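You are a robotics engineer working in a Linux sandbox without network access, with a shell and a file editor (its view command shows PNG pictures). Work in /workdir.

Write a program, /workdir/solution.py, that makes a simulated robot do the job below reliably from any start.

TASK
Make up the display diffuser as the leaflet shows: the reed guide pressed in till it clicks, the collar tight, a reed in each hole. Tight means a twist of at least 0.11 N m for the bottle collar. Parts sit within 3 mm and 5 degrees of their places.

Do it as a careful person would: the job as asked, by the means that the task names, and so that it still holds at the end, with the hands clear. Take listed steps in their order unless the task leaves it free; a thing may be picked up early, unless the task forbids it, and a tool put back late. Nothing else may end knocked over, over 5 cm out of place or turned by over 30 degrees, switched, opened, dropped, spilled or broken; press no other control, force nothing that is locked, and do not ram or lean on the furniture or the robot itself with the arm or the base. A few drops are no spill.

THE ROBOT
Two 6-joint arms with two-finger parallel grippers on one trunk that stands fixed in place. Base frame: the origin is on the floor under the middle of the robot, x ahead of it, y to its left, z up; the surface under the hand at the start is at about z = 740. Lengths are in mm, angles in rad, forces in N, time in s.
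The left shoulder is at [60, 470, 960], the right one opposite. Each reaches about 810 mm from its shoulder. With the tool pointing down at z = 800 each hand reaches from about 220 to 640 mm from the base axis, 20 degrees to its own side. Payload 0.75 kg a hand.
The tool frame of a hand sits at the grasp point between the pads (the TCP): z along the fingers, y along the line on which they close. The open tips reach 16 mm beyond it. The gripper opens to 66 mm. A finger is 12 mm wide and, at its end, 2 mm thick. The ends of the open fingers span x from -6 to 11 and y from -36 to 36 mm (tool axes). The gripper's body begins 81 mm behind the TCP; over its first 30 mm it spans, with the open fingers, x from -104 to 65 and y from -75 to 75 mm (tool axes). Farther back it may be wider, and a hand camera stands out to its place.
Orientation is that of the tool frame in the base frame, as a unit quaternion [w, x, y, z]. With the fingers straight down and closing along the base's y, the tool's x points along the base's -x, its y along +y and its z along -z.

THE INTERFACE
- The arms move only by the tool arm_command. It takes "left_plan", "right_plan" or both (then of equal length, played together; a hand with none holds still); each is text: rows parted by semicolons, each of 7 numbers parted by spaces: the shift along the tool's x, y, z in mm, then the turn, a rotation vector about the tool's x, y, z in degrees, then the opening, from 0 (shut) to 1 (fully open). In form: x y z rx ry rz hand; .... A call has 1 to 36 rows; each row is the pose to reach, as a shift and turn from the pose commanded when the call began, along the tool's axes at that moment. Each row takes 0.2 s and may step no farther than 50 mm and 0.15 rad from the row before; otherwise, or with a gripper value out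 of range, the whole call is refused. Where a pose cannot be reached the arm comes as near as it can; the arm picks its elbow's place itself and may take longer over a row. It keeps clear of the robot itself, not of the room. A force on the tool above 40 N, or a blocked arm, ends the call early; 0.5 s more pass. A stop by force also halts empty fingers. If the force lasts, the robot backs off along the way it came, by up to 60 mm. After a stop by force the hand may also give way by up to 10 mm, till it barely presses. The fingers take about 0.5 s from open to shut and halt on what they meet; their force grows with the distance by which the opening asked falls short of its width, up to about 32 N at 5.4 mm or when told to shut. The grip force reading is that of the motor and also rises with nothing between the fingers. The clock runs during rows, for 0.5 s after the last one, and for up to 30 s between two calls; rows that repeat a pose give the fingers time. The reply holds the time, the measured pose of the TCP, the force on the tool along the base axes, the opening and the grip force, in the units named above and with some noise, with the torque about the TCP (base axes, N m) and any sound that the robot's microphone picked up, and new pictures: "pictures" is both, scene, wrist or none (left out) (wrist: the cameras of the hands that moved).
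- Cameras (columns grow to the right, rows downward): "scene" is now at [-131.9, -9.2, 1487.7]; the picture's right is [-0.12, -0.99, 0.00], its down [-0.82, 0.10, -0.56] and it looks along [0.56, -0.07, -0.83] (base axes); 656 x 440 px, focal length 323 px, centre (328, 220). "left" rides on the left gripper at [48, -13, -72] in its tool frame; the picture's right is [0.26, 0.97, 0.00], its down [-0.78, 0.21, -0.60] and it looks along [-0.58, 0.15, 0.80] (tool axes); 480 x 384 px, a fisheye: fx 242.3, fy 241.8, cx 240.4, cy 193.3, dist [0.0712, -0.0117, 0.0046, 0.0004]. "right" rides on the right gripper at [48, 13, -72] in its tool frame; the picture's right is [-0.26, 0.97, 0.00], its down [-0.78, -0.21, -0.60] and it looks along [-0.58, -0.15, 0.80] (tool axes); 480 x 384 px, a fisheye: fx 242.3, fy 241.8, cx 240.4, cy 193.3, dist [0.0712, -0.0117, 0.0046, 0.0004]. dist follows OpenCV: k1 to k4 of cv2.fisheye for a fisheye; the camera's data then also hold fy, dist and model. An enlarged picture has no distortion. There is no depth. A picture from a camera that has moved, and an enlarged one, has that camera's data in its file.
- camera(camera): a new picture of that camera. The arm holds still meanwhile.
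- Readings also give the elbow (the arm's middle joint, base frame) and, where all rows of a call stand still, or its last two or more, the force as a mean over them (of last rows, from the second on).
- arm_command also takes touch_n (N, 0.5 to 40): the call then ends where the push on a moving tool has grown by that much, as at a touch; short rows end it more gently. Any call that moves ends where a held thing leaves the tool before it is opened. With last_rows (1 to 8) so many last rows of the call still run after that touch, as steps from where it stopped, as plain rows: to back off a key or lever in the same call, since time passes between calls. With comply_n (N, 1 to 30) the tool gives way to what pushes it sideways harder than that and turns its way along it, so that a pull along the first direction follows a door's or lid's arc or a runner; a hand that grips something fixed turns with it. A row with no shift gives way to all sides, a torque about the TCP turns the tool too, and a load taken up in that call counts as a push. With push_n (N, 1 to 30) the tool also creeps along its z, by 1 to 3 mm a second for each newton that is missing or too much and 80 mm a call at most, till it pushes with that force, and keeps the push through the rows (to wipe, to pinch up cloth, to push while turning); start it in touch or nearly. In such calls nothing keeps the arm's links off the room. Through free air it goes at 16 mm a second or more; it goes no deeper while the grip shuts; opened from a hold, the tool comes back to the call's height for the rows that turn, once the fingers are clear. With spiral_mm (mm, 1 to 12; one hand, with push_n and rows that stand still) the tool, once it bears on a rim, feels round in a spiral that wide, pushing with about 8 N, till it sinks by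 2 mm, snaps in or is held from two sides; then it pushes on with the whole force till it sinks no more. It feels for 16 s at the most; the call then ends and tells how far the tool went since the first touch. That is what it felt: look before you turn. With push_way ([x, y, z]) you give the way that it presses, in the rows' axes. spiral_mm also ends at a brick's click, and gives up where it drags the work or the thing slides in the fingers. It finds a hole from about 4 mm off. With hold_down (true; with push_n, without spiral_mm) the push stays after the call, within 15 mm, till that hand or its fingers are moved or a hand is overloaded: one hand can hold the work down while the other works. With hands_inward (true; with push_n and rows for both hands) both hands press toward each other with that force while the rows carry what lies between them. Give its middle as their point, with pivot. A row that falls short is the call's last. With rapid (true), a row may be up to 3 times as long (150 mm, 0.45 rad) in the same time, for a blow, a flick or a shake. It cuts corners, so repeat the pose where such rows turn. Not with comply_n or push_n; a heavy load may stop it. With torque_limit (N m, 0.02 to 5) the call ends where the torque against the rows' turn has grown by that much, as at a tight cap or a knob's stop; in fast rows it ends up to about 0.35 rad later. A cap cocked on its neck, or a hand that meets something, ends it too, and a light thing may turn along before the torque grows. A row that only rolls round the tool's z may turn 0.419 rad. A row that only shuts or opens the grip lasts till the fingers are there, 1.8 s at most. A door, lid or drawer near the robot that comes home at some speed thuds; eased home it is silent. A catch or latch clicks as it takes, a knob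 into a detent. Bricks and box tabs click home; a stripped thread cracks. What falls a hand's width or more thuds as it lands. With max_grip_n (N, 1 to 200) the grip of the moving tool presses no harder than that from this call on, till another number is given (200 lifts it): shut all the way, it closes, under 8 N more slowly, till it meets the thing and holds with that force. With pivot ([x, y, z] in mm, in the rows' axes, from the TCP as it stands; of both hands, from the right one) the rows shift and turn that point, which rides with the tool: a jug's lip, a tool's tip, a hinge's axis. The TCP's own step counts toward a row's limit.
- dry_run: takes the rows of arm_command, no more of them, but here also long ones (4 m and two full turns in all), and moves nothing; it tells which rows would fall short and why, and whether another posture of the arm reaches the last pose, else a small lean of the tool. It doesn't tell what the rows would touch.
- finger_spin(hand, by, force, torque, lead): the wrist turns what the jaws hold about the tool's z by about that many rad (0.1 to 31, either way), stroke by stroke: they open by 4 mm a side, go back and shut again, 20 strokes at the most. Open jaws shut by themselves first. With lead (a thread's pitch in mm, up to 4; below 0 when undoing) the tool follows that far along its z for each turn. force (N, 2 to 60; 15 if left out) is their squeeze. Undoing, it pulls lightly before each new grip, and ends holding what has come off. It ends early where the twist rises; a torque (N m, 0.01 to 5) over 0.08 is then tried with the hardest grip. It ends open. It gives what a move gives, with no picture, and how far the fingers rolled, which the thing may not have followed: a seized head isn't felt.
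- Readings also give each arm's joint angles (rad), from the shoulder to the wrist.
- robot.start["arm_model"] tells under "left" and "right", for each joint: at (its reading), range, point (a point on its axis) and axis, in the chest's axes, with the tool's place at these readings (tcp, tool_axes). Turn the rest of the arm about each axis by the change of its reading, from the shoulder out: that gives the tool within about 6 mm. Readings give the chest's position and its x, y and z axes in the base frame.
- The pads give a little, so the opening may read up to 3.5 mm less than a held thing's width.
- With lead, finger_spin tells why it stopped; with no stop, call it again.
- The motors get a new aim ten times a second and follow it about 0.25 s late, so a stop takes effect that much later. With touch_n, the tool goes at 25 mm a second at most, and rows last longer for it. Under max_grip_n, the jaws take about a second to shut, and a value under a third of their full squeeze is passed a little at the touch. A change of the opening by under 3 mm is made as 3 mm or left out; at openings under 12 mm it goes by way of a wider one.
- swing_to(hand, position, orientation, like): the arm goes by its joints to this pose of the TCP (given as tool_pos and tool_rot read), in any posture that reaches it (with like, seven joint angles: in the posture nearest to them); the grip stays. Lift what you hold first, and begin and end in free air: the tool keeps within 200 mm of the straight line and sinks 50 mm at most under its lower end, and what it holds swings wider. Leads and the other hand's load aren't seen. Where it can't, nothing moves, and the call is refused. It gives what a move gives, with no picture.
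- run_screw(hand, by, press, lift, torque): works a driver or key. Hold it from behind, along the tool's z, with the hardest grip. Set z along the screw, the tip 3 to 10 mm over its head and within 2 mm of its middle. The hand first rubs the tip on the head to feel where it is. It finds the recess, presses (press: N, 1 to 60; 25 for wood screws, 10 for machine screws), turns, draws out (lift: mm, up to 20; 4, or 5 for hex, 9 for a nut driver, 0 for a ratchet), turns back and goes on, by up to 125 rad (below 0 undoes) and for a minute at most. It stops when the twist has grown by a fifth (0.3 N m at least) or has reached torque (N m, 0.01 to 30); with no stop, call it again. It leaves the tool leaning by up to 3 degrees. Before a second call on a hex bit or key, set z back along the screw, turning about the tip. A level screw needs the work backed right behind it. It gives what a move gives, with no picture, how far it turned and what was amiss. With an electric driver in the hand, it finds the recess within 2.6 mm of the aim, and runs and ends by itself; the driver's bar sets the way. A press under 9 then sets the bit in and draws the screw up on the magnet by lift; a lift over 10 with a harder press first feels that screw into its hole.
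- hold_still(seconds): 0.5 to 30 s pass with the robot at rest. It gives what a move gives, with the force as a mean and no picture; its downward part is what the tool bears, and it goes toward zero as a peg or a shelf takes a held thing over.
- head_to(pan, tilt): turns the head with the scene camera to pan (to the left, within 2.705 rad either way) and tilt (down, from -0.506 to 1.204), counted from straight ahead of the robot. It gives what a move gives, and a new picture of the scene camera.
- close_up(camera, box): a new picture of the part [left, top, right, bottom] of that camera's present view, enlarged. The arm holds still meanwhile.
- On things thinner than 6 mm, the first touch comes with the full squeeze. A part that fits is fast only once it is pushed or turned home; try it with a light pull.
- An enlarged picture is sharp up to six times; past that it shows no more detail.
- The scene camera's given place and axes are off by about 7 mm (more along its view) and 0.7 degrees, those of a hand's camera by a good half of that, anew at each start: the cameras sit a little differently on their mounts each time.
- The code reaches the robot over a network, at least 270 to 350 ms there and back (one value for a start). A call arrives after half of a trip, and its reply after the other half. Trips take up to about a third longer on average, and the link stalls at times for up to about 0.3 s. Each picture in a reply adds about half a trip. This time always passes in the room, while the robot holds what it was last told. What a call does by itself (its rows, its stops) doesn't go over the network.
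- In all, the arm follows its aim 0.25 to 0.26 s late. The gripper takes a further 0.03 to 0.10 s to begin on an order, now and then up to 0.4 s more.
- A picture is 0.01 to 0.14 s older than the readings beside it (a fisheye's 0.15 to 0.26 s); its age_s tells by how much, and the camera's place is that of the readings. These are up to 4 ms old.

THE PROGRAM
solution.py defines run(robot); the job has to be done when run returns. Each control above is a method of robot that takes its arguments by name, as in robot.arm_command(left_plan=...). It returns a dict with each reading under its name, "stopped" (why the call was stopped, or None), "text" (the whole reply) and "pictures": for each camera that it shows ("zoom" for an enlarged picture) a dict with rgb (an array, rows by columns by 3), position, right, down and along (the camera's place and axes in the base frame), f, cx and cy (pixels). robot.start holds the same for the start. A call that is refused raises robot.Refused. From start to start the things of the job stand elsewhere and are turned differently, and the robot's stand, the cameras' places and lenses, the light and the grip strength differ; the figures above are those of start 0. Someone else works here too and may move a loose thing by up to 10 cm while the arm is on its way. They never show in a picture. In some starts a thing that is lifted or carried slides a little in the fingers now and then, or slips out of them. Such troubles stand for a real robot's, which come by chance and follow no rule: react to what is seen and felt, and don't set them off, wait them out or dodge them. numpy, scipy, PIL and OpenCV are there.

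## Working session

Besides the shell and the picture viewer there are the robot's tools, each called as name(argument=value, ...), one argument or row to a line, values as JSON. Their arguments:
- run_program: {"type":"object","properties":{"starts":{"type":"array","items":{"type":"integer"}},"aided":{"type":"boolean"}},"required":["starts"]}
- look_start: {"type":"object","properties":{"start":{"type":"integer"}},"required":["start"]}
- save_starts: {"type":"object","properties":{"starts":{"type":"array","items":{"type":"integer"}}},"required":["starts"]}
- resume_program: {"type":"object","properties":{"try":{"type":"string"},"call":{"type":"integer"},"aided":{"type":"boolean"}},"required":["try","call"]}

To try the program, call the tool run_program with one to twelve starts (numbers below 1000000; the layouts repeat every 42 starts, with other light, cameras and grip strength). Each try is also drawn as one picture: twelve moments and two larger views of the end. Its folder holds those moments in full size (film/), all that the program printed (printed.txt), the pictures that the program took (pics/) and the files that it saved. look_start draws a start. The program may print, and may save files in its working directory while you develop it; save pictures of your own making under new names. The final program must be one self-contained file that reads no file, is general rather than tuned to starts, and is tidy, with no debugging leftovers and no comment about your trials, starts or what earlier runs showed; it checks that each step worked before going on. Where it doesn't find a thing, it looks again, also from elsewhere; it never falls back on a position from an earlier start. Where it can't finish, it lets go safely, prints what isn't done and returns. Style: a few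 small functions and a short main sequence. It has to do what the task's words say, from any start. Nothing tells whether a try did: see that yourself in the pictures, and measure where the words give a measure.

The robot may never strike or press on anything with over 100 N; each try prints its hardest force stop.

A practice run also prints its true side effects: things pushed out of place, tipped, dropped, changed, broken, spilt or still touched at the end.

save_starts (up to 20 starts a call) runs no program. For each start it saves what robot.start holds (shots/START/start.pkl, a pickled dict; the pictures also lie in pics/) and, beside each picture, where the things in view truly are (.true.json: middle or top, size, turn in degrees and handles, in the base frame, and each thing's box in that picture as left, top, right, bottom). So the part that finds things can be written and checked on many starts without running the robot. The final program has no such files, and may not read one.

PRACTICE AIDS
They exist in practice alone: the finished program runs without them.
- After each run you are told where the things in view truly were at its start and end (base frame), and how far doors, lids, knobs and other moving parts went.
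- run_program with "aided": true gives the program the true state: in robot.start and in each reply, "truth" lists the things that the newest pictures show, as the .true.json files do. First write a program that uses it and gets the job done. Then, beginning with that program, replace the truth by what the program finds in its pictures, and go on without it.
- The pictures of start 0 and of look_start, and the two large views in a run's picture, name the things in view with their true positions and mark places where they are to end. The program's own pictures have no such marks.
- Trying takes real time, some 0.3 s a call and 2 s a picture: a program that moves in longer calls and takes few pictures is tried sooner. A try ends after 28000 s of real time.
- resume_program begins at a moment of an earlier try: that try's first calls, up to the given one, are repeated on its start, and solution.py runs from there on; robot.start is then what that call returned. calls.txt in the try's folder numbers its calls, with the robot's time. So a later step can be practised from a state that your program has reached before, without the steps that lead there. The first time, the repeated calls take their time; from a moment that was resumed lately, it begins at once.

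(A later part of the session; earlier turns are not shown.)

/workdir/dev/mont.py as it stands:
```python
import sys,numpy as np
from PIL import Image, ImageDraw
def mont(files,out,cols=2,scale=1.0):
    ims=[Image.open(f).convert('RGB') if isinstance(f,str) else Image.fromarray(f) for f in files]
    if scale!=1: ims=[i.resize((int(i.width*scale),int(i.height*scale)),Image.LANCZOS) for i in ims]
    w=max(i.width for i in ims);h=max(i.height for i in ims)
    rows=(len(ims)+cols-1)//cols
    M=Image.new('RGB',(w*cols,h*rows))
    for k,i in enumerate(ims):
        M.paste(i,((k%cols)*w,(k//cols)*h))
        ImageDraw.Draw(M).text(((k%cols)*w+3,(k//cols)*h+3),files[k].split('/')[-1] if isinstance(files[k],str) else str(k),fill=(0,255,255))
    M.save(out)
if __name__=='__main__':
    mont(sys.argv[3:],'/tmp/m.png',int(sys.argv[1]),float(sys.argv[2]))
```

resume_program(
  try="022_start0",
  call=593,
  aided=true,
)

```text
start 0: the program ran to its end; ended at 889 s after 46 calls; force stops 0; side effects: none; picture: runs/023_start0/film.png
truly, at the start (base frame, mm): diffuser bottle middle [420.0, 200.0, 792.0], turned -90.0 degrees; diffuser reed middle [336.0, -140.0, 762.0], turned -180.0 degrees; diffuser reed middle [358.0, -140.0, 762.0], turned -180.0 degrees; diffuser reed middle [380.0, -140.0, 762.0], turned -180.0 degrees; diffuser reed middle [402.0, -140.0, 762.0], turned -180.0 degrees; diffuser reed middle [424.0, -140.0, 762.0], turned -180.0 degrees; reed guide middle [355.0, 200.0, 756.0], turned -56.0 degrees; bottle collar middle [411.0, 271.0, 761.0], turned 16.0 degrees; diffuser parts board middle [380.0, 50.0, 751.0], turned -90.0 degrees; teak plinth middle [390.0, 70.0, 761.0], turned -90.0 degrees
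truly, at the end (base frame, mm): diffuser bottle middle [389.0, 74.0, 798.0], turned -157.0 degrees; diffuser reed middle [394.0, 76.0, 858.0], turned 65.0 degrees; diffuser reed middle [358.0, -140.0, 762.0], turned 180.0 degrees; diffuser reed middle [380.0, -140.0, 762.0], turned 180.0 degrees; diffuser reed middle [402.0, -140.0, 762.0], turned 180.0 degrees; diffuser reed middle [424.0, -140.0, 762.0], turned 180.0 degrees; reed guide middle [389.0, 74.0, 842.0], turned -118.0 degrees; bottle collar middle [389.0, 74.0, 840.0], turned 154.0 degrees; teak plinth middle [389.0, 73.0, 761.0], turned -91.0 degrees; diffuser parts board middle [380.0, 50.0, 751.0], turned -90.0 degrees; diffuser leaflet middle [733.0, 41.0, 873.0], turned -95.0 degrees
[402.79 207.28 944.24] [-0.55  0.23  1.7  -0.23  1.1   1.13]
[388.99  73.54 850.97] [ 0. -0.  1.] 0.5440677966101695
[388.83  73.68 850.97]
[389.03  73.44 850.97]
[ 1.01  0.49  1.51  0.05 -0.46 -0.02] [ 0.69 -0.    1.73  0.05  1.39  2.26]
 836.8 beside [ 413.73  100.94 1068.42] tilt [30.19 48.7 ] roll -0.01 F [-2.5 -3.9 -0.2] T [0.11, -0.02, 0.02] w 2.2 g 32.9 []
tip was [25.37 29.63 24.38]
tip [25.68 28.5  18.64] [-0.01 -0.01 -1.  ] 0.5375
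   poise [[-1.5, 0.1, -2.8], [0.3, 0.8, 0.4], [0.9, -0.2, -0.5], [-1.0, 0.4, 0.1], [-0.3, -0.2, 0.1]]
tip was [-0.11 -0.36  7.62]
tip [ 0.4  -0.75  6.11] [ 0.01  0.   -1.  ] 0.5
KEPT reedover at call 615 t 855.1
   poise [[-1.1, 1.7, -2.4], [0.2, -0.9, 0.9], [0.1, -0.8, -0.2], [1.0, -0.6, -0.4], [-0.6, 0.4, -0.0]]
False
 877.4 in [ 388.14   70.32 1044.42] tilt [29.95 48.84] roll -0.01 F [-0.3 -1.   3.5] T [-0.07, 0.14, 0.0] w 2.2 g 32.3 []
tip was [ 0.18  0.46 -6.7 ]
tip [ 0.08  0.4  -8.6 ] [-0.    0.01 -1.  ] 0.5909090909090909
False
 882.6 deep [ 387.82   70.65 1044.23] tilt [29.86 48.87] roll -0.01 F [-0.3  0.7  6.4] T [-0.09, 0.06, 0.0] w 2.2 g 31.8 []
 885.5 open [ 387.83   70.71 1033.93] tilt [29.87 48.89] roll -0.01 F [-0.5 -0.3  0.7] T [0.1, -0.03, -0.02] w 14.2 g 0.0 []
[{'name': 'diffuser reed', 'centre': [394.0, 76.0, 858.0], 'size': [3.0, 3.0, 200.0], 'yaw': 65.0, 'tilt': 11, 'foot_top_z': [760.0, 957.0]}, {'name': 'diffuser reed', 'centre': [358.0, -140.0, 762.0], 'size': [3.0, 3.0, 200.0], 'yaw': 180.0, 'tilt': 90, 'foot_top_z': [760.0, 763.0]}, {'name': 'diffuser reed', 'centre': [380.0, -140.0, 762.0], 'size': [3.0, 3.0, 200.0], 'yaw': 180.0, 'tilt': 90, 'foot_top_z': [760.0, 763.0]}, {'name': 'diffuser reed', 'centre': [402.0, -140.0, 762.0], 'size': [3.0, 3.0, 200.0], 'yaw': 180.0, 'tilt': 90, 'foot_top_z': [760.0, 763.0]}, {'name': 'diffuser reed', 'centre': [424.0, -140.0, 762.0], 'size': [3.0, 3.0, 200.0], 'yaw': 180.0, 'tilt': 90, 'foot_top_z': [760.0, 763.0]}]
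KEPT reed1 at call 639 t 887.2
```

```bash
cd /workdir; python3 dev/mont.py 4 0.75 runs/023_start0/pics/*.png
```

```text
(no output)
```

View /tmp/m.png

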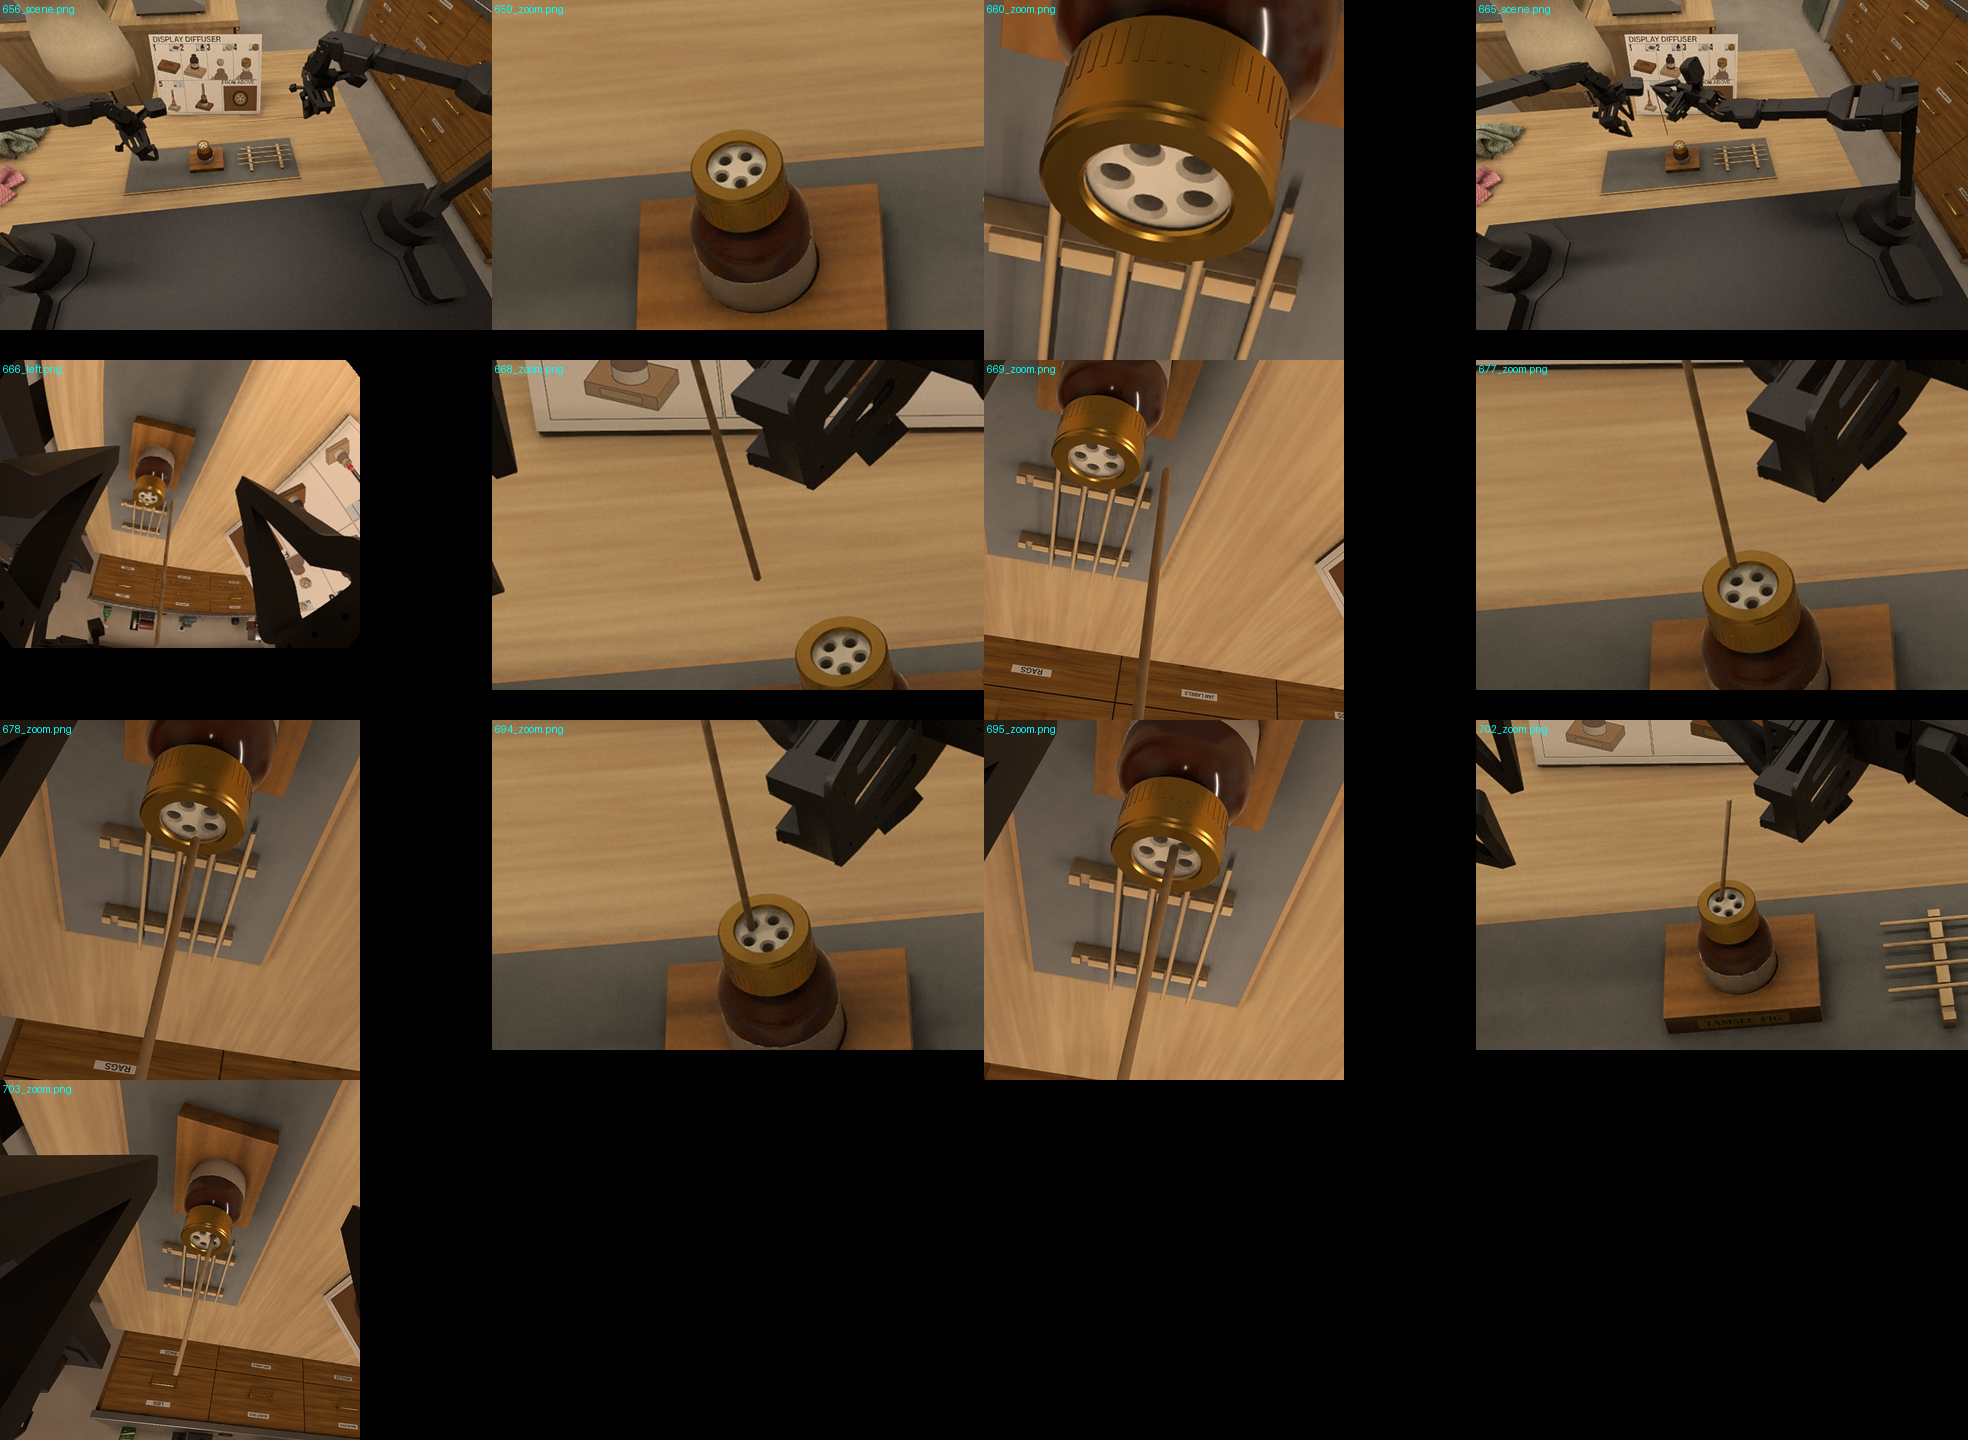

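```bash
cd /workdir; ls; ls src dev runs; wc -l src/* dev/*.py; cat src/p0_head.py src/p1_view.py
```

```text
__pycache__
dev
pics
runs
shots
solution.py
src
start0
dev:
a1.py
a2.py
a3.py
a4.py
base.py
calls.py
e1.py
e10.py
e11.py
e12.py
e2.py
e3.py
e4.py
e5.py
e6.py
e7.py
e8.py
e9.py
hook.py
kin.py
lib.py
mk.sh
mont.py
seen.py
t1.py
t10.py
t11.py
t12.py
t13.py
t2.py
t3.py
t4.py
t5.py
t6.py
t7.py
t8.py
t9.py
util.py
vis.py

runs:
002_start0
003_start0
004_start0
004_start11
005_start0
005_start6
006_start0
007_start0
007_start9
008_start0
009_start0
010_start0
011_start0
012_start0
013_start0
014_start0
015_start0
016_start0
017_start0
018_start0
019_start0
020_start0
021_start0
022_start0
023_start0

src:
p0_head.py
p1_view.py
p2_arm.py
p3_board.py
p4_parts.py
  106 src/p0_head.py
  139 src/p1_view.py
  266 src/p2_arm.py
   90 src/p3_board.py
   94 src/p4_parts.py
   14 dev/a1.py
   14 dev/a2.py
   16 dev/a3.py
   32 dev/a4.py
   51 dev/base.py
    8 dev/calls.py
   24 dev/e1.py
   35 dev/e10.py
   11 dev/e11.py
   22 dev/e12.py
   24 dev/e2.py
   41 dev/e3.py
   29 dev/e4.py
   32 dev/e5.py
   18 dev/e6.py
   60 dev/e7.py
   50 dev/e8.py
   24 dev/e9.py
   34 dev/hook.py
   29 dev/kin.py
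   32 dev/lib.py
   14 dev/mont.py
   10 dev/seen.py
    8 dev/t1.py
   23 dev/t10.py
    7 dev/t11.py
   12 dev/t12.py
   19 dev/t13.py
   12 dev/t2.py
    7 dev/t3.py
   33 dev/t4.py
   13 dev/t5.py
   24 dev/t6.py
   23 dev/t7.py
   13 dev/t8.py
   14 dev/t9.py
   45 dev/util.py
  115 dev/vis.py
 1687 total
"""Make up the display diffuser: bottle, reed guide, collar, five reeds."""
import copy
from collections import namedtuple

import cv2
import numpy as np
from scipy.optimize import least_squares
from scipy.spatial.transform import Rotation

UP = np.array([0.0, 0.0, 1.0])


class Failed(Exception):
    """A step cannot be finished."""


# ---------------------------------------------------------------- geometry

def unit(v):
    v = np.asarray(v, float)
    return v / (np.linalg.norm(v, axis=-1, keepdims=True) + 1e-12)


def length(v):
    return np.linalg.norm(v, axis=-1)


def turn(vector):
    return Rotation.from_rotvec(vector).as_matrix()


def turn_of(matrix):
    return Rotation.from_matrix(matrix).as_rotvec()


def turn_onto(a, b):
    """The least turn that takes direction a onto direction b."""
    return turn(unit(np.cross(a, b)) * angle(a, b))


def angle(a, b):
    return np.arccos(np.clip(np.sum(unit(a) * unit(b), -1), -1, 1))


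def heading(azimuth):
    return np.array([np.cos(azimuth), np.sin(azimuth), 0.0])


def frame(axis):
    """A frame whose z is the given axis."""
    x = unit(np.cross([0.31, 0.93, 0.17], axis))
    return np.column_stack([x, np.cross(axis, x), axis])


def line(a, b, count):
    """Points and tangents along a straight edge."""
    a, b = np.array(a, float), np.array(b, float)
    steps = (np.arange(count)[:, None] + 0.5) / count
    return a + steps * (b - a), np.tile(unit(b - a), (count, 1))


def circle(centre, radius, count):
    """Points and tangents round a level circle."""
    a = np.arange(count) * 2 * np.pi / count
    out = np.column_stack([np.cos(a), np.sin(a), 0 * a])
    return np.array(centre) + radius * out, np.cross(UP, out)


def joined(pieces):
    return tuple(np.concatenate(column) for column in zip(*pieces))



def facing(azimuth, pitch, roll=0.0):
    """The axes of a tool that leans by pitch from straight down toward azimuth."""
    return Rotation.from_euler('ZYZ', np.stack(np.broadcast_arrays(azimuth, np.pi - pitch, roll), -1)).as_matrix()


def bearing(v):
    return np.arctan2(v[..., 1], v[..., 0])


def grid(*ranges):
    """All combinations of the values, one column for each range."""
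    return [column.ravel() for column in np.meshgrid(*ranges, indexing='ij')]


def box(xs, ys, zs):
    return np.column_stack(grid(xs, ys, zs)).astype(float)


class Body:
    """A thing of some shape at the place p with the axes R."""

    def __init__(self, shape, p, R=np.eye(3)):
        self.shape, self.p, self.R = shape, np.array(p, float), R

    @property
    def axis(self):
        return self.R[:, 2]

    def at(self, points):
        return self.p + np.asarray(points) @ self.R.T

    def hull(self):
        return self.at(self.shape.corners)

# ---------------------------------------------------------------- pictures

class View:
    """A picture with the place p and the axes R of its camera."""

    def __init__(self, picture):
        self.p = np.array(picture['position'], float)
        axes = np.column_stack([picture['right'], picture['down'], picture['along']])
        self.R = Rotation.from_matrix(axes).as_matrix()
        self.f = np.array([picture['f'], picture.get('fy', picture['f'])])
        self.c = np.array([picture['cx'], picture['cy']]) - 0.5
        self.fisheye = np.r_[1, picture['dist']][::-1] if picture.get('model') == 'fisheye' else None
        self.rgb = picture['rgb']
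        self.size = np.array(self.rgb.shape[1::-1])
        self.tone = cv2.GaussianBlur(np.sqrt(self.rgb.astype(np.float32) + 4), (0, 0), 0.7)
        self.hidden = np.zeros(self.rgb.shape[:2], np.uint8)

    def without_robot(self):
        """Leave out what is as dark as the robot."""
        bright = cv2.blur(self.rgb.max(2), (3, 3))
        self.hidden = cv2.dilate(np.uint8(bright < 0.24 * np.percentile(bright, 90)), np.ones((5, 5)))
        return self

    def without(self, solids):
        """The view with the outlines of these convex solids left out."""
        view = copy.copy(self)
        view.hidden = self.hidden.copy()
        for points in solids:
            points = points[(points - self.p) @ self.R[:, 2] > 8]
            if len(points):
                outline = cv2.convexHull(np.int32(np.clip(self.project(points), -9999, 9999)))
                cv2.fillConvexPoly(view.hidden, outline, 1)
                cv2.polylines(view.hidden, [outline], True, 1, 7)
        return view

    def in_warmth(self):
        """The view with edges only where warm colours meet cold ones."""
        view = copy.copy(self)
        view.tone = np.dstack([5 * self.warmth()] * 3)
        return view

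    def warmth(self):
        red, _, blue = cv2.split(cv2.GaussianBlur(self.rgb.astype(np.float32), (0, 0), 1))
        return (red - blue) / (red + blue + 40)

    def placed(self, p, R):
        view = copy.copy(self)
        view.p, view.R = p, R
        return view

    def project(self, points):
        c = (points - self.p) @ self.R
        if self.fisheye is None:
            return c[..., :2] / np.maximum(c[..., 2:], 1e-3) * self.f + self.c
        off = np.arctan2(length(c[..., :2]), c[..., 2])
        return unit(c[..., :2]) * (off * np.polyval(self.fisheye, off ** 2))[..., None] * self.f + self.c

    def ray(self, pixels):
        m = (np.asarray(pixels, float) - self.c) / self.f
        off = np.arctan(length(m))
        for _ in range(0 if self.fisheye is None else 8):
            off = length(m) / np.polyval(self.fisheye, off ** 2)
        return np.concatenate([unit(m) * np.sin(off)[..., None], np.cos(off)[..., None]], -1) @ self.R.T

    def on_level(self, pixels, z):
        rays = self.ray(pixels)
        return self.p + rays * ((z - self.p[2]) / rays[..., 2:])

    def sample(self, image, pixels):
        flat = np.clip(pixels.reshape(-1, 2), -9, 9999).astype(np.float32)
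        grid = np.resize(flat, (len(flat) // 512 + 1, 512, 2))
        values = cv2.remap(image, grid, None, cv2.INTER_LINEAR, borderMode=cv2.BORDER_REPLICATE)
        return values.reshape(-1, *image.shape[2:])[:len(flat)].reshape(*pixels.shape[:-1], *image.shape[2:])

    def shows(self, pixels):
        inside = np.all((pixels > 2) & (pixels < self.size - 3), -1)
        return inside & (self.sample(self.hidden, pixels) == 0)

    def normals(self, points, tangents):
        pixels = self.project(points)
        along = unit(self.project(points + 0.1 * tangents) - pixels)
        return pixels, along[..., ::-1] * [-1, 1]

    def nearest_edges(self, pixels, normals, reach):
        """How far along its normal the picture's edge lies from each pixel, and that edge's strength."""
        steps = np.arange(-reach - 1, reach + 1.01, 0.5)
        across = pixels[:, None] + steps[:, None] * normals[:, None]
        aside = normals[:, None, ::-1] * [1, -1]
        profile = sum(self.sample(self.tone, across + k * aside) for k in (-1, 0, 1)) / 3
        slope = length(profile[:, 2:] - profile[:, :-2])
        before, here, after = slope[:, :-2], slope[:, 1:-1], slope[:, 2:]
        merit = np.minimum(here, 1 + 0.1 * here) * np.exp(-0.5 * (steps[2:-2] / reach) ** 2)
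        merit *= (here >= before) & (here >= after)
        best = np.arange(len(pixels)), merit.argmax(1)
        bend = np.minimum(before[best] - 2 * here[best] + after[best], -1e-6)
        shift = steps[2:-2][best[1]] + 0.25 * (before[best] - after[best]) / bend
        return shift, here[best] * (merit[best] > 0)


def close_up(robot, camera, view, around, radius):
    """An enlarged picture of a ball round a point, from the camera whose whole picture is placed like view."""
    half = np.clip(view.f[0] * radius / length(around - view.p), 30, view.size[1] / 2 - 1) * np.array([1, 1])
    middle = np.clip(view.project(around), half, view.size - half)
    box = np.rint(np.r_[middle - half, middle + half]).astype(int).tolist()
    return View(robot.close_up(camera=camera, box=box)['pictures']['zoom'])


Fit = namedtuple('Fit', 'p R support count weight')


def fit_edges(views, edges, p, R, spread, reaches, faint=0.25):
    """Move a body from the pose (p, R) until its edges lie on those of the pictures.

    edges(eye) gives their points and tangents in the body's own frame; spread is how far off each
    part of the pose may be, and reaches how many pixels away the edges are looked for, round by round.
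    """
    spread, moved = np.array(spread, float), np.zeros(6)
    for reach in reaches:
        gaps, slopes, count = [], [], 0
        for view in views:
            points, tangents = edges((view.p - p) @ R)
            points = points @ R.T
            pixels, normals = view.normals(p + points, tangents @ R.T)
            shift, strength = view.nearest_edges(pixels, normals, reach)
            push = np.sum((view.project(p + points + 0.01 * np.eye(3)[:, None]) - pixels) * normals, -1).T / 0.01
            seen = view.shows(pixels)
            count += seen.sum()
            gaps.append(-shift[seen & (strength > faint)])
            slopes.append(np.hstack([push, np.cross(points, push)])[seen & (strength > faint)] * spread)
        gap, slope, step = np.concatenate(gaps), np.concatenate(slopes), np.zeros(6)
        for width in reach / np.array([2.0, 3, 3, 4, 5, 5]):
            trust = 4 / (1 + ((gap + slope @ step) / width) ** 2) ** 2
            weight = slope.T @ (trust[:, None] * slope) + np.eye(6)
            step = -np.linalg.solve(weight, slope.T @ (trust * gap) + moved)
        moved += step
        p, R = p + (step * spread)[:3], turn((step * spread)[3:]) @ R
    support = np.sum(np.abs(gap + slope @ step) < 0.4 * reaches[-1]) / max(count, 1)
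    return Fit(p, R, support, count, weight / np.outer(spread, spread))
```

```bash
cd /workdir; cat src/p2_arm.py
```

```text
# ---------------------------------------------------------------- arms

UPPER_ARM, FOREARM, HAND = np.array([59.5, 0, 300]), 300.0, 199.75
LOWEST = np.array([-3.05, -1.81, 0.45, -3.05, -1.83, -3.05])
HIGHEST = np.array([3.05, 1.22, 3.10, 3.05, 2.19, 3.05])
JAWS = 66.0


def forward(q):
    """The TCP from the shoulder, and the tool's axes, for one or many sets of joint angles."""
    upper = Rotation.from_euler('ZY', q[..., :2])
    fore = Rotation.from_euler('ZY', np.stack([q[..., 0], q[..., 1] + q[..., 2]], -1))
    R = (fore * Rotation.from_euler('ZYZ', q[..., 3:])).as_matrix()
    return upper.apply(UPPER_ARM) + fore.apply(FOREARM * UP) + HAND * R[..., 2], R


def inverse(p, R, near):
    """Joint angles for one or many tool poses, with the wrist posture nearest to near."""
    wrist = p - HAND * R[..., 2]
    a, b, crook = length(UPPER_ARM), FOREARM, angle(UPPER_ARM, UP)
    bend = np.arccos(np.clip((length(wrist) ** 2 - a * a - b * b) / (2 * a * b), -1, 1))
    waist = np.arctan2(wrist[..., 1], wrist[..., 0])
    shoulder = angle(wrist, UP) - crook - np.arctan2(b * np.sin(bend), a + b * np.cos(bend))
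    fore = Rotation.from_euler('ZY', np.stack([waist, shoulder + bend + crook], -1)).as_matrix()
    M = np.swapaxes(fore, -1, -2) @ R
    one, other = (np.stack([waist, shoulder, bend + crook, np.arctan2(s * M[..., 1, 2], s * M[..., 0, 2]),
                            s * np.arccos(np.clip(M[..., 2, 2], -1, 1)),
                            np.arctan2(s * M[..., 2, 1], -s * M[..., 2, 0])], -1) for s in (1, -1))
    return np.where(np.abs(one - near)[..., 3:4] <= np.abs(other - near)[..., 3:4], one, other)


def gravity_levers(q):
    """How hard gravity bears on each joint, from -1 to 1."""
    fore = q[..., 1] + q[..., 2]
    roll, pitch = q[..., 3], q[..., 4]
    return np.stack([0 * fore, (np.sin(q[..., 1] + 0.2) + np.sin(fore)) / 2, np.sin(fore),
                     -np.sin(fore) * np.sin(roll) * np.sin(pitch),
                     np.sin(fore) * np.cos(pitch) + np.cos(fore) * np.cos(roll) * np.sin(pitch), 0 * fore], -1)


def hand_solids(opening):
    """The hand as convex solids in the tool's frame, the two fingers first."""
    slices = [(16.5, -2, 8, 0, 2), (-30, -19, 22, 4, 22), (-50, -27, 28, 6, 27), (-72, -21, 21, 6, 27)]
    finger = np.vstack([box((back, front), (inner, outer), z) for z, back, front, inner, outer in slices])
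    finger[:, 1] += opening / 2
    bracket = np.vstack([box(x, (-27, 27), z) for x, z in ((-40, -135), (-40, -110), (-104, -90), (-117, -113), (-70, -139))])
    return [finger, finger * [1, -1, 1], bracket, box((-21, 28), (-77, 77), (-101, -71)),
            box((20, 64), (-25, 25), (-97, -72)), box((-40, 37), (-37, 37), (-235, -100))]


class Arm:
    """One arm. Its joints stick, and read a little wrong; both are made up for here."""

    SPREAD = np.r_[[0.04] * 6, [0.01] * 6, [15.0, 15.0, 3.0], [5.0] * 3, [0.008] * 3]
    PLAY = np.array([3.8, 9.5, 7.0, 1.5, 1.5, 5.0]) * 1e-3
    SAG = np.array([0, -23.0, -9.7, -12.0, -7.0, 0]) * 1e-3
    STIFFNESS = np.array([43, 265, 227, 78, 37, 10.4])
    load, trace = 0.0, []

    def __init__(self, robot, name):
        self.robot, self.name = robot, name
        self.side = 1 if name == 'left' else -1
        self.signs = np.array([-self.side, 1, 1, -self.side, 1, -self.side])
        model = robot.start['arm_model'][name]
        self.shoulder = np.add(model['point'][1], np.round(robot.start['chest position']))
        self.errors = np.zeros(len(self.SPREAD))
        self.sightings = []
        self.opening = JAWS
        self.read(robot.start)
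        self.aim = self.q.copy()
        p, R = forward(self.q)
        view = View(robot.start['pictures'][name])
        self.mount, self.lens = (R.T @ (view.p - self.shoulder - p), R.T @ view.R), view

    def read(self, reply):
        self.reply = reply
        w, x, y, z = reply[self.name + '_tool_rot']
        self.q = np.delete(reply[self.name + '_joint angles'], 2) * self.signs
        self.refine(np.array(reply[self.name + '_tool_pos']), Rotation.from_quat([x, y, z, w]).as_matrix(), 2e-3)
        self.width = reply[self.name + '_gripper_width']
        self.force = np.array(reply[self.name + '_contact_force'])
        return reply

    def refine(self, p, R, blur):
        """Sharpen the rounded joint readings with the tool's read pose."""
        places, axes = forward(self.q + np.vstack([np.zeros(6), 1e-4 * np.eye(6)]))
        gaps = np.hstack([(places + self.shoulder - p) / 0.1, turn_of(axes @ R.T) / blur])
        slopes = (gaps[1:] - gaps[0]).T / 1e-4
        self.q = self.q - np.linalg.solve(slopes.T @ slopes + np.eye(6) / 1e-6, slopes.T @ gaps[0])

    def pose(self, q=None, errors=None):
        """The true pose of the tool."""
        q, e = self.q if q is None else q, self.errors if errors is None else errors
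        p, R = forward(q + e[:6] + e[6:12] * gravity_levers(q))
        return p + self.shoulder + e[12:15], R

    def joints(self, p, R, near=None):
        """The joint readings at which the tool truly has this pose."""
        e = self.errors
        q = inverse(p - self.shoulder - e[12:15], R, self.q if near is None else near) - e[:6]
        return q - e[6:12] * gravity_levers(q)

    def camera_pose(self, q=None, errors=None):
        e = self.errors if errors is None else errors
        p, R = self.pose(q, e)
        return p + R @ (self.mount[0] + e[15:18]), R @ turn(e[18:21]) @ self.mount[1]

    def solids(self):
        p, R = self.pose()
        elbow, wrist = np.array(self.reply[self.name + '_elbow']), p - HAND * R[:, 2]
        joint = box((-40, 40), (-40, 40), (-40, 40))
        return [p + solid @ R.T for solid in hand_solids(self.width)] + [np.vstack([elbow + joint, wrist + joint])]

    def command(self, path, **options):
        """Aim the motors at these joint angles, one after the other; true if nothing stopped the arm."""
        p, R = forward(self.aim)
        places, axes = forward(np.array(path))
        rows = np.hstack([(places - p) @ R, np.degrees(turn_of(R.T @ axes))])
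        plan = ';'.join(' '.join('%.3f' % v for v in [*row, self.opening / JAWS]) for row in rows)
        reply = self.read(self.robot.arm_command(**{self.name + '_plan': plan}, **options))
        free = not reply['stopped'] and 'out of reach' not in reply['text']
        self.aim = np.array(path[-1]) if free else self.q + self.sag(self.q)
        return free

    def follow(self, path, step=40.0, **options):
        """Like command, with as many rows put in between as the robot needs."""
        rows = [self.aim]
        for aim in path:
            gap = aim - rows[-1]
            count = int(max(np.abs(gap) @ [650, 650, 450, 200, 200, 0] / step, np.abs(gap).sum() / 0.14)) + 1
            rows += list(rows[-1] + gap * np.arange(1, count + 1)[:, None] / count)
        return all(self.command(rows[i:i + 20], **options) for i in range(1, len(rows), 20))

    def levers(self, q, tip=np.zeros(3)):
        """How far, in metres, a point that rides with the tool rises for each joint's turn."""
        places, axes = forward(q + np.vstack([np.zeros(6), 1e-4 * np.eye(6)]))
        heights = (places + axes @ tip)[:, 2]
        return (heights[1:] - heights[0]) / 0.1

    def sag(self, q):
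        """What the aim has to be ahead of the joints to bear the arm and its load."""
        return self.SAG * gravity_levers(q) + self.load * self.levers(q) / self.STIFFNESS

    def aims(self, path):
        """The aims that take the sagging, sticking joints along a path."""
        return [goal + self.sag(goal) + self.PLAY * np.clip((goal - since) / 0.002, -1, 1)
                for since, goal in zip([self.q, *path], path)]

    def swing(self, goal):
        """Go through free air, joint by joint."""
        aim = np.clip(self.aims([goal])[0], LOWEST - [0, 0, 0.1, 0, 0, 0], HIGHEST)
        p, R = forward(aim)
        x, y, z, w = Rotation.from_matrix(R).as_quat().tolist()
        self.read(self.robot.swing_to(hand=self.name, position=(p + self.shoulder).tolist(), orientation=[w, x, y, z],
                                      like=np.insert(aim * self.signs, 2, 0).tolist()))
        self.aim = aim

    def straight(self, p, R, step=15.0):
        """The joint angles along a straight way to a pose."""
        start, axes = self.pose()
        swivel = turn_of(R @ axes.T)
        count = int(max(length(p - start) / step, length(swivel) / 0.08)) + 1
        path = [self.q]
        for share in np.arange(1, count + 1) / count:
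            path.append(self.joints(start + share * (p - start), turn(share * swivel) @ axes, path[-1]))
        return path[1:]

    def glide(self, p, R, step=15.0, **options):
        return self.follow(self.aims(self.straight(p, R, step)), **options)

    def off(self, p, R, tip=np.zeros(3)):
        """How far a point that rides with the tool is from where this pose has it."""
        here, axes = self.pose()
        return here - p + (axes - R) @ tip

    def poise(self, p, R, tip=np.zeros(3), way=-UP, within=0.5):
        """Come to a pose along the given way, again and again till it is met, with every joint ready to go on."""
        self.goal = goal = self.joints(p, R)
        run_up = goal - self.joints(p - 5 * way, R)
        play = self.PLAY * np.where(run_up > 0, 1, -1)
        aim = goal + self.sag(goal) + play
        for attempt in range(10):
            back = aim - run_up - 2.5 * play
            if not self.follow([back, back, (back + aim) / 2, aim, aim, aim - 0.8 * play * (np.abs(run_up) < 1e-3)]):
                return
            miss = self.off(p, R, tip)
            self.trace.append(miss)
            if max(length(np.cross(miss, way)), abs(miss @ way) / 3) < within * (1 + attempt / 8):
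                return
            aim = aim + (goal - self.q) * max(0.9 - 0.2 * attempt, 0.4)

    def advance(self, shift, step=3.0):
        """Move on in a straight line from the pose last come to."""
        p, R = self.pose(self.goal)
        count = int(length(shift) / step - 0.01) + 1
        path = [self.joints(p + shift * k / count, R, self.goal) for k in range(count + 1)]
        self.goal = path[-1]
        return self.follow([self.aim + q - path[0] for q in path[1:]])

    def feel(self, shift, lag=3.0, step=1.5):
        """Move on in short steps, till the tool falls behind; true if it went all the way."""
        start, way, behind = self.pose()[0], unit(shift), [0.0]
        for k in range(1, int(length(shift) / step) + 12):
            if not self.advance(step * way):
                return False
            gone = (self.pose()[0] - start) @ way
            behind.append(k * step - gone)
            if gone > length(shift) - step / 2 or behind[-1] > min(behind[-5:]) + lag:
                break
        return gone > length(shift) - step / 2

    def bear(self, newtons, over, tip=np.zeros(3)):
        """Press down harder by so much, and keep the tip over its place."""
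        aim = self.aim - newtons * self.levers(self.q, tip) / self.STIFFNESS
        p, R = forward(aim)
        here, axes = self.pose()
        return self.follow([inverse(p + 0.6 * (over - here - axes @ tip) * [1, 1, 0], R, aim)])

    def ease(self):
        """Stop pressing."""
        self.follow([(self.aim + self.q + self.sag(self.q)) / 2, self.q + self.sag(self.q)])

    def rest(self, seconds=0.5):
        self.read(self.robot.hold_still(seconds=seconds))

    def grip(self, opening, **options):
        self.opening = opening
        self.command([self.aim] * 2, **options)

    def picture(self, around=None, radius=None):
        """A picture from the hand's camera: the whole, or a close-up of a ball round a point."""
        if around is None:
            view = View(self.robot.camera(camera=self.name)['pictures'][self.name])
        else:
            view = close_up(self.robot, self.name, self.lens.placed(*self.camera_pose()), around, radius)
        R = view.R @ self.mount[1].T
        self.refine(view.p - R @ self.mount[0], R, 3e-4)
        return view.placed(*self.camera_pose())

    def look(self, board, span=0.0):
        """Take a picture, and learn from the board in it where the hand truly is."""
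        self.rest()
        view = self.picture()
        clear = copy.copy(view).without_robot()
        if span:
            clear.R = board.rough_axes(clear, span)
        fit = board.place_camera([clear], (5, 4, 3))
        if fit.support > 0.6 and fit.count > 110:
            self.sightings.append((self.q, fit.p, fit.R, np.linalg.inv(fit.weight)))
            self.learn()
        return view.placed(*self.camera_pose())

    def learn(self):
        """Fit the arm's errors to all sightings of the board, trusting those from near this posture most."""
        q, p, R, scatter = map(np.array, zip(*self.sightings))
        slack = 0.1 + 0.5 * np.minimum(length(q - self.q), 1)
        floor = slack[:, None, None] ** 2 * np.diag([1, 1, 1, 2e-5, 2e-5, 2e-5])
        whiten = np.linalg.inv(np.linalg.cholesky(scatter + floor))

        def gaps(x):
            places, axes = self.camera_pose(q, x * self.SPREAD)
            gap = np.hstack([places - p, turn_of(axes @ np.swapaxes(R, 1, 2))])
            return np.r_[np.einsum('nij,nj->ni', whiten, gap).ravel(), x]

        self.errors = least_squares(gaps, self.errors / self.SPREAD, loss='soft_l1', f_scale=2).x * self.SPREAD
```

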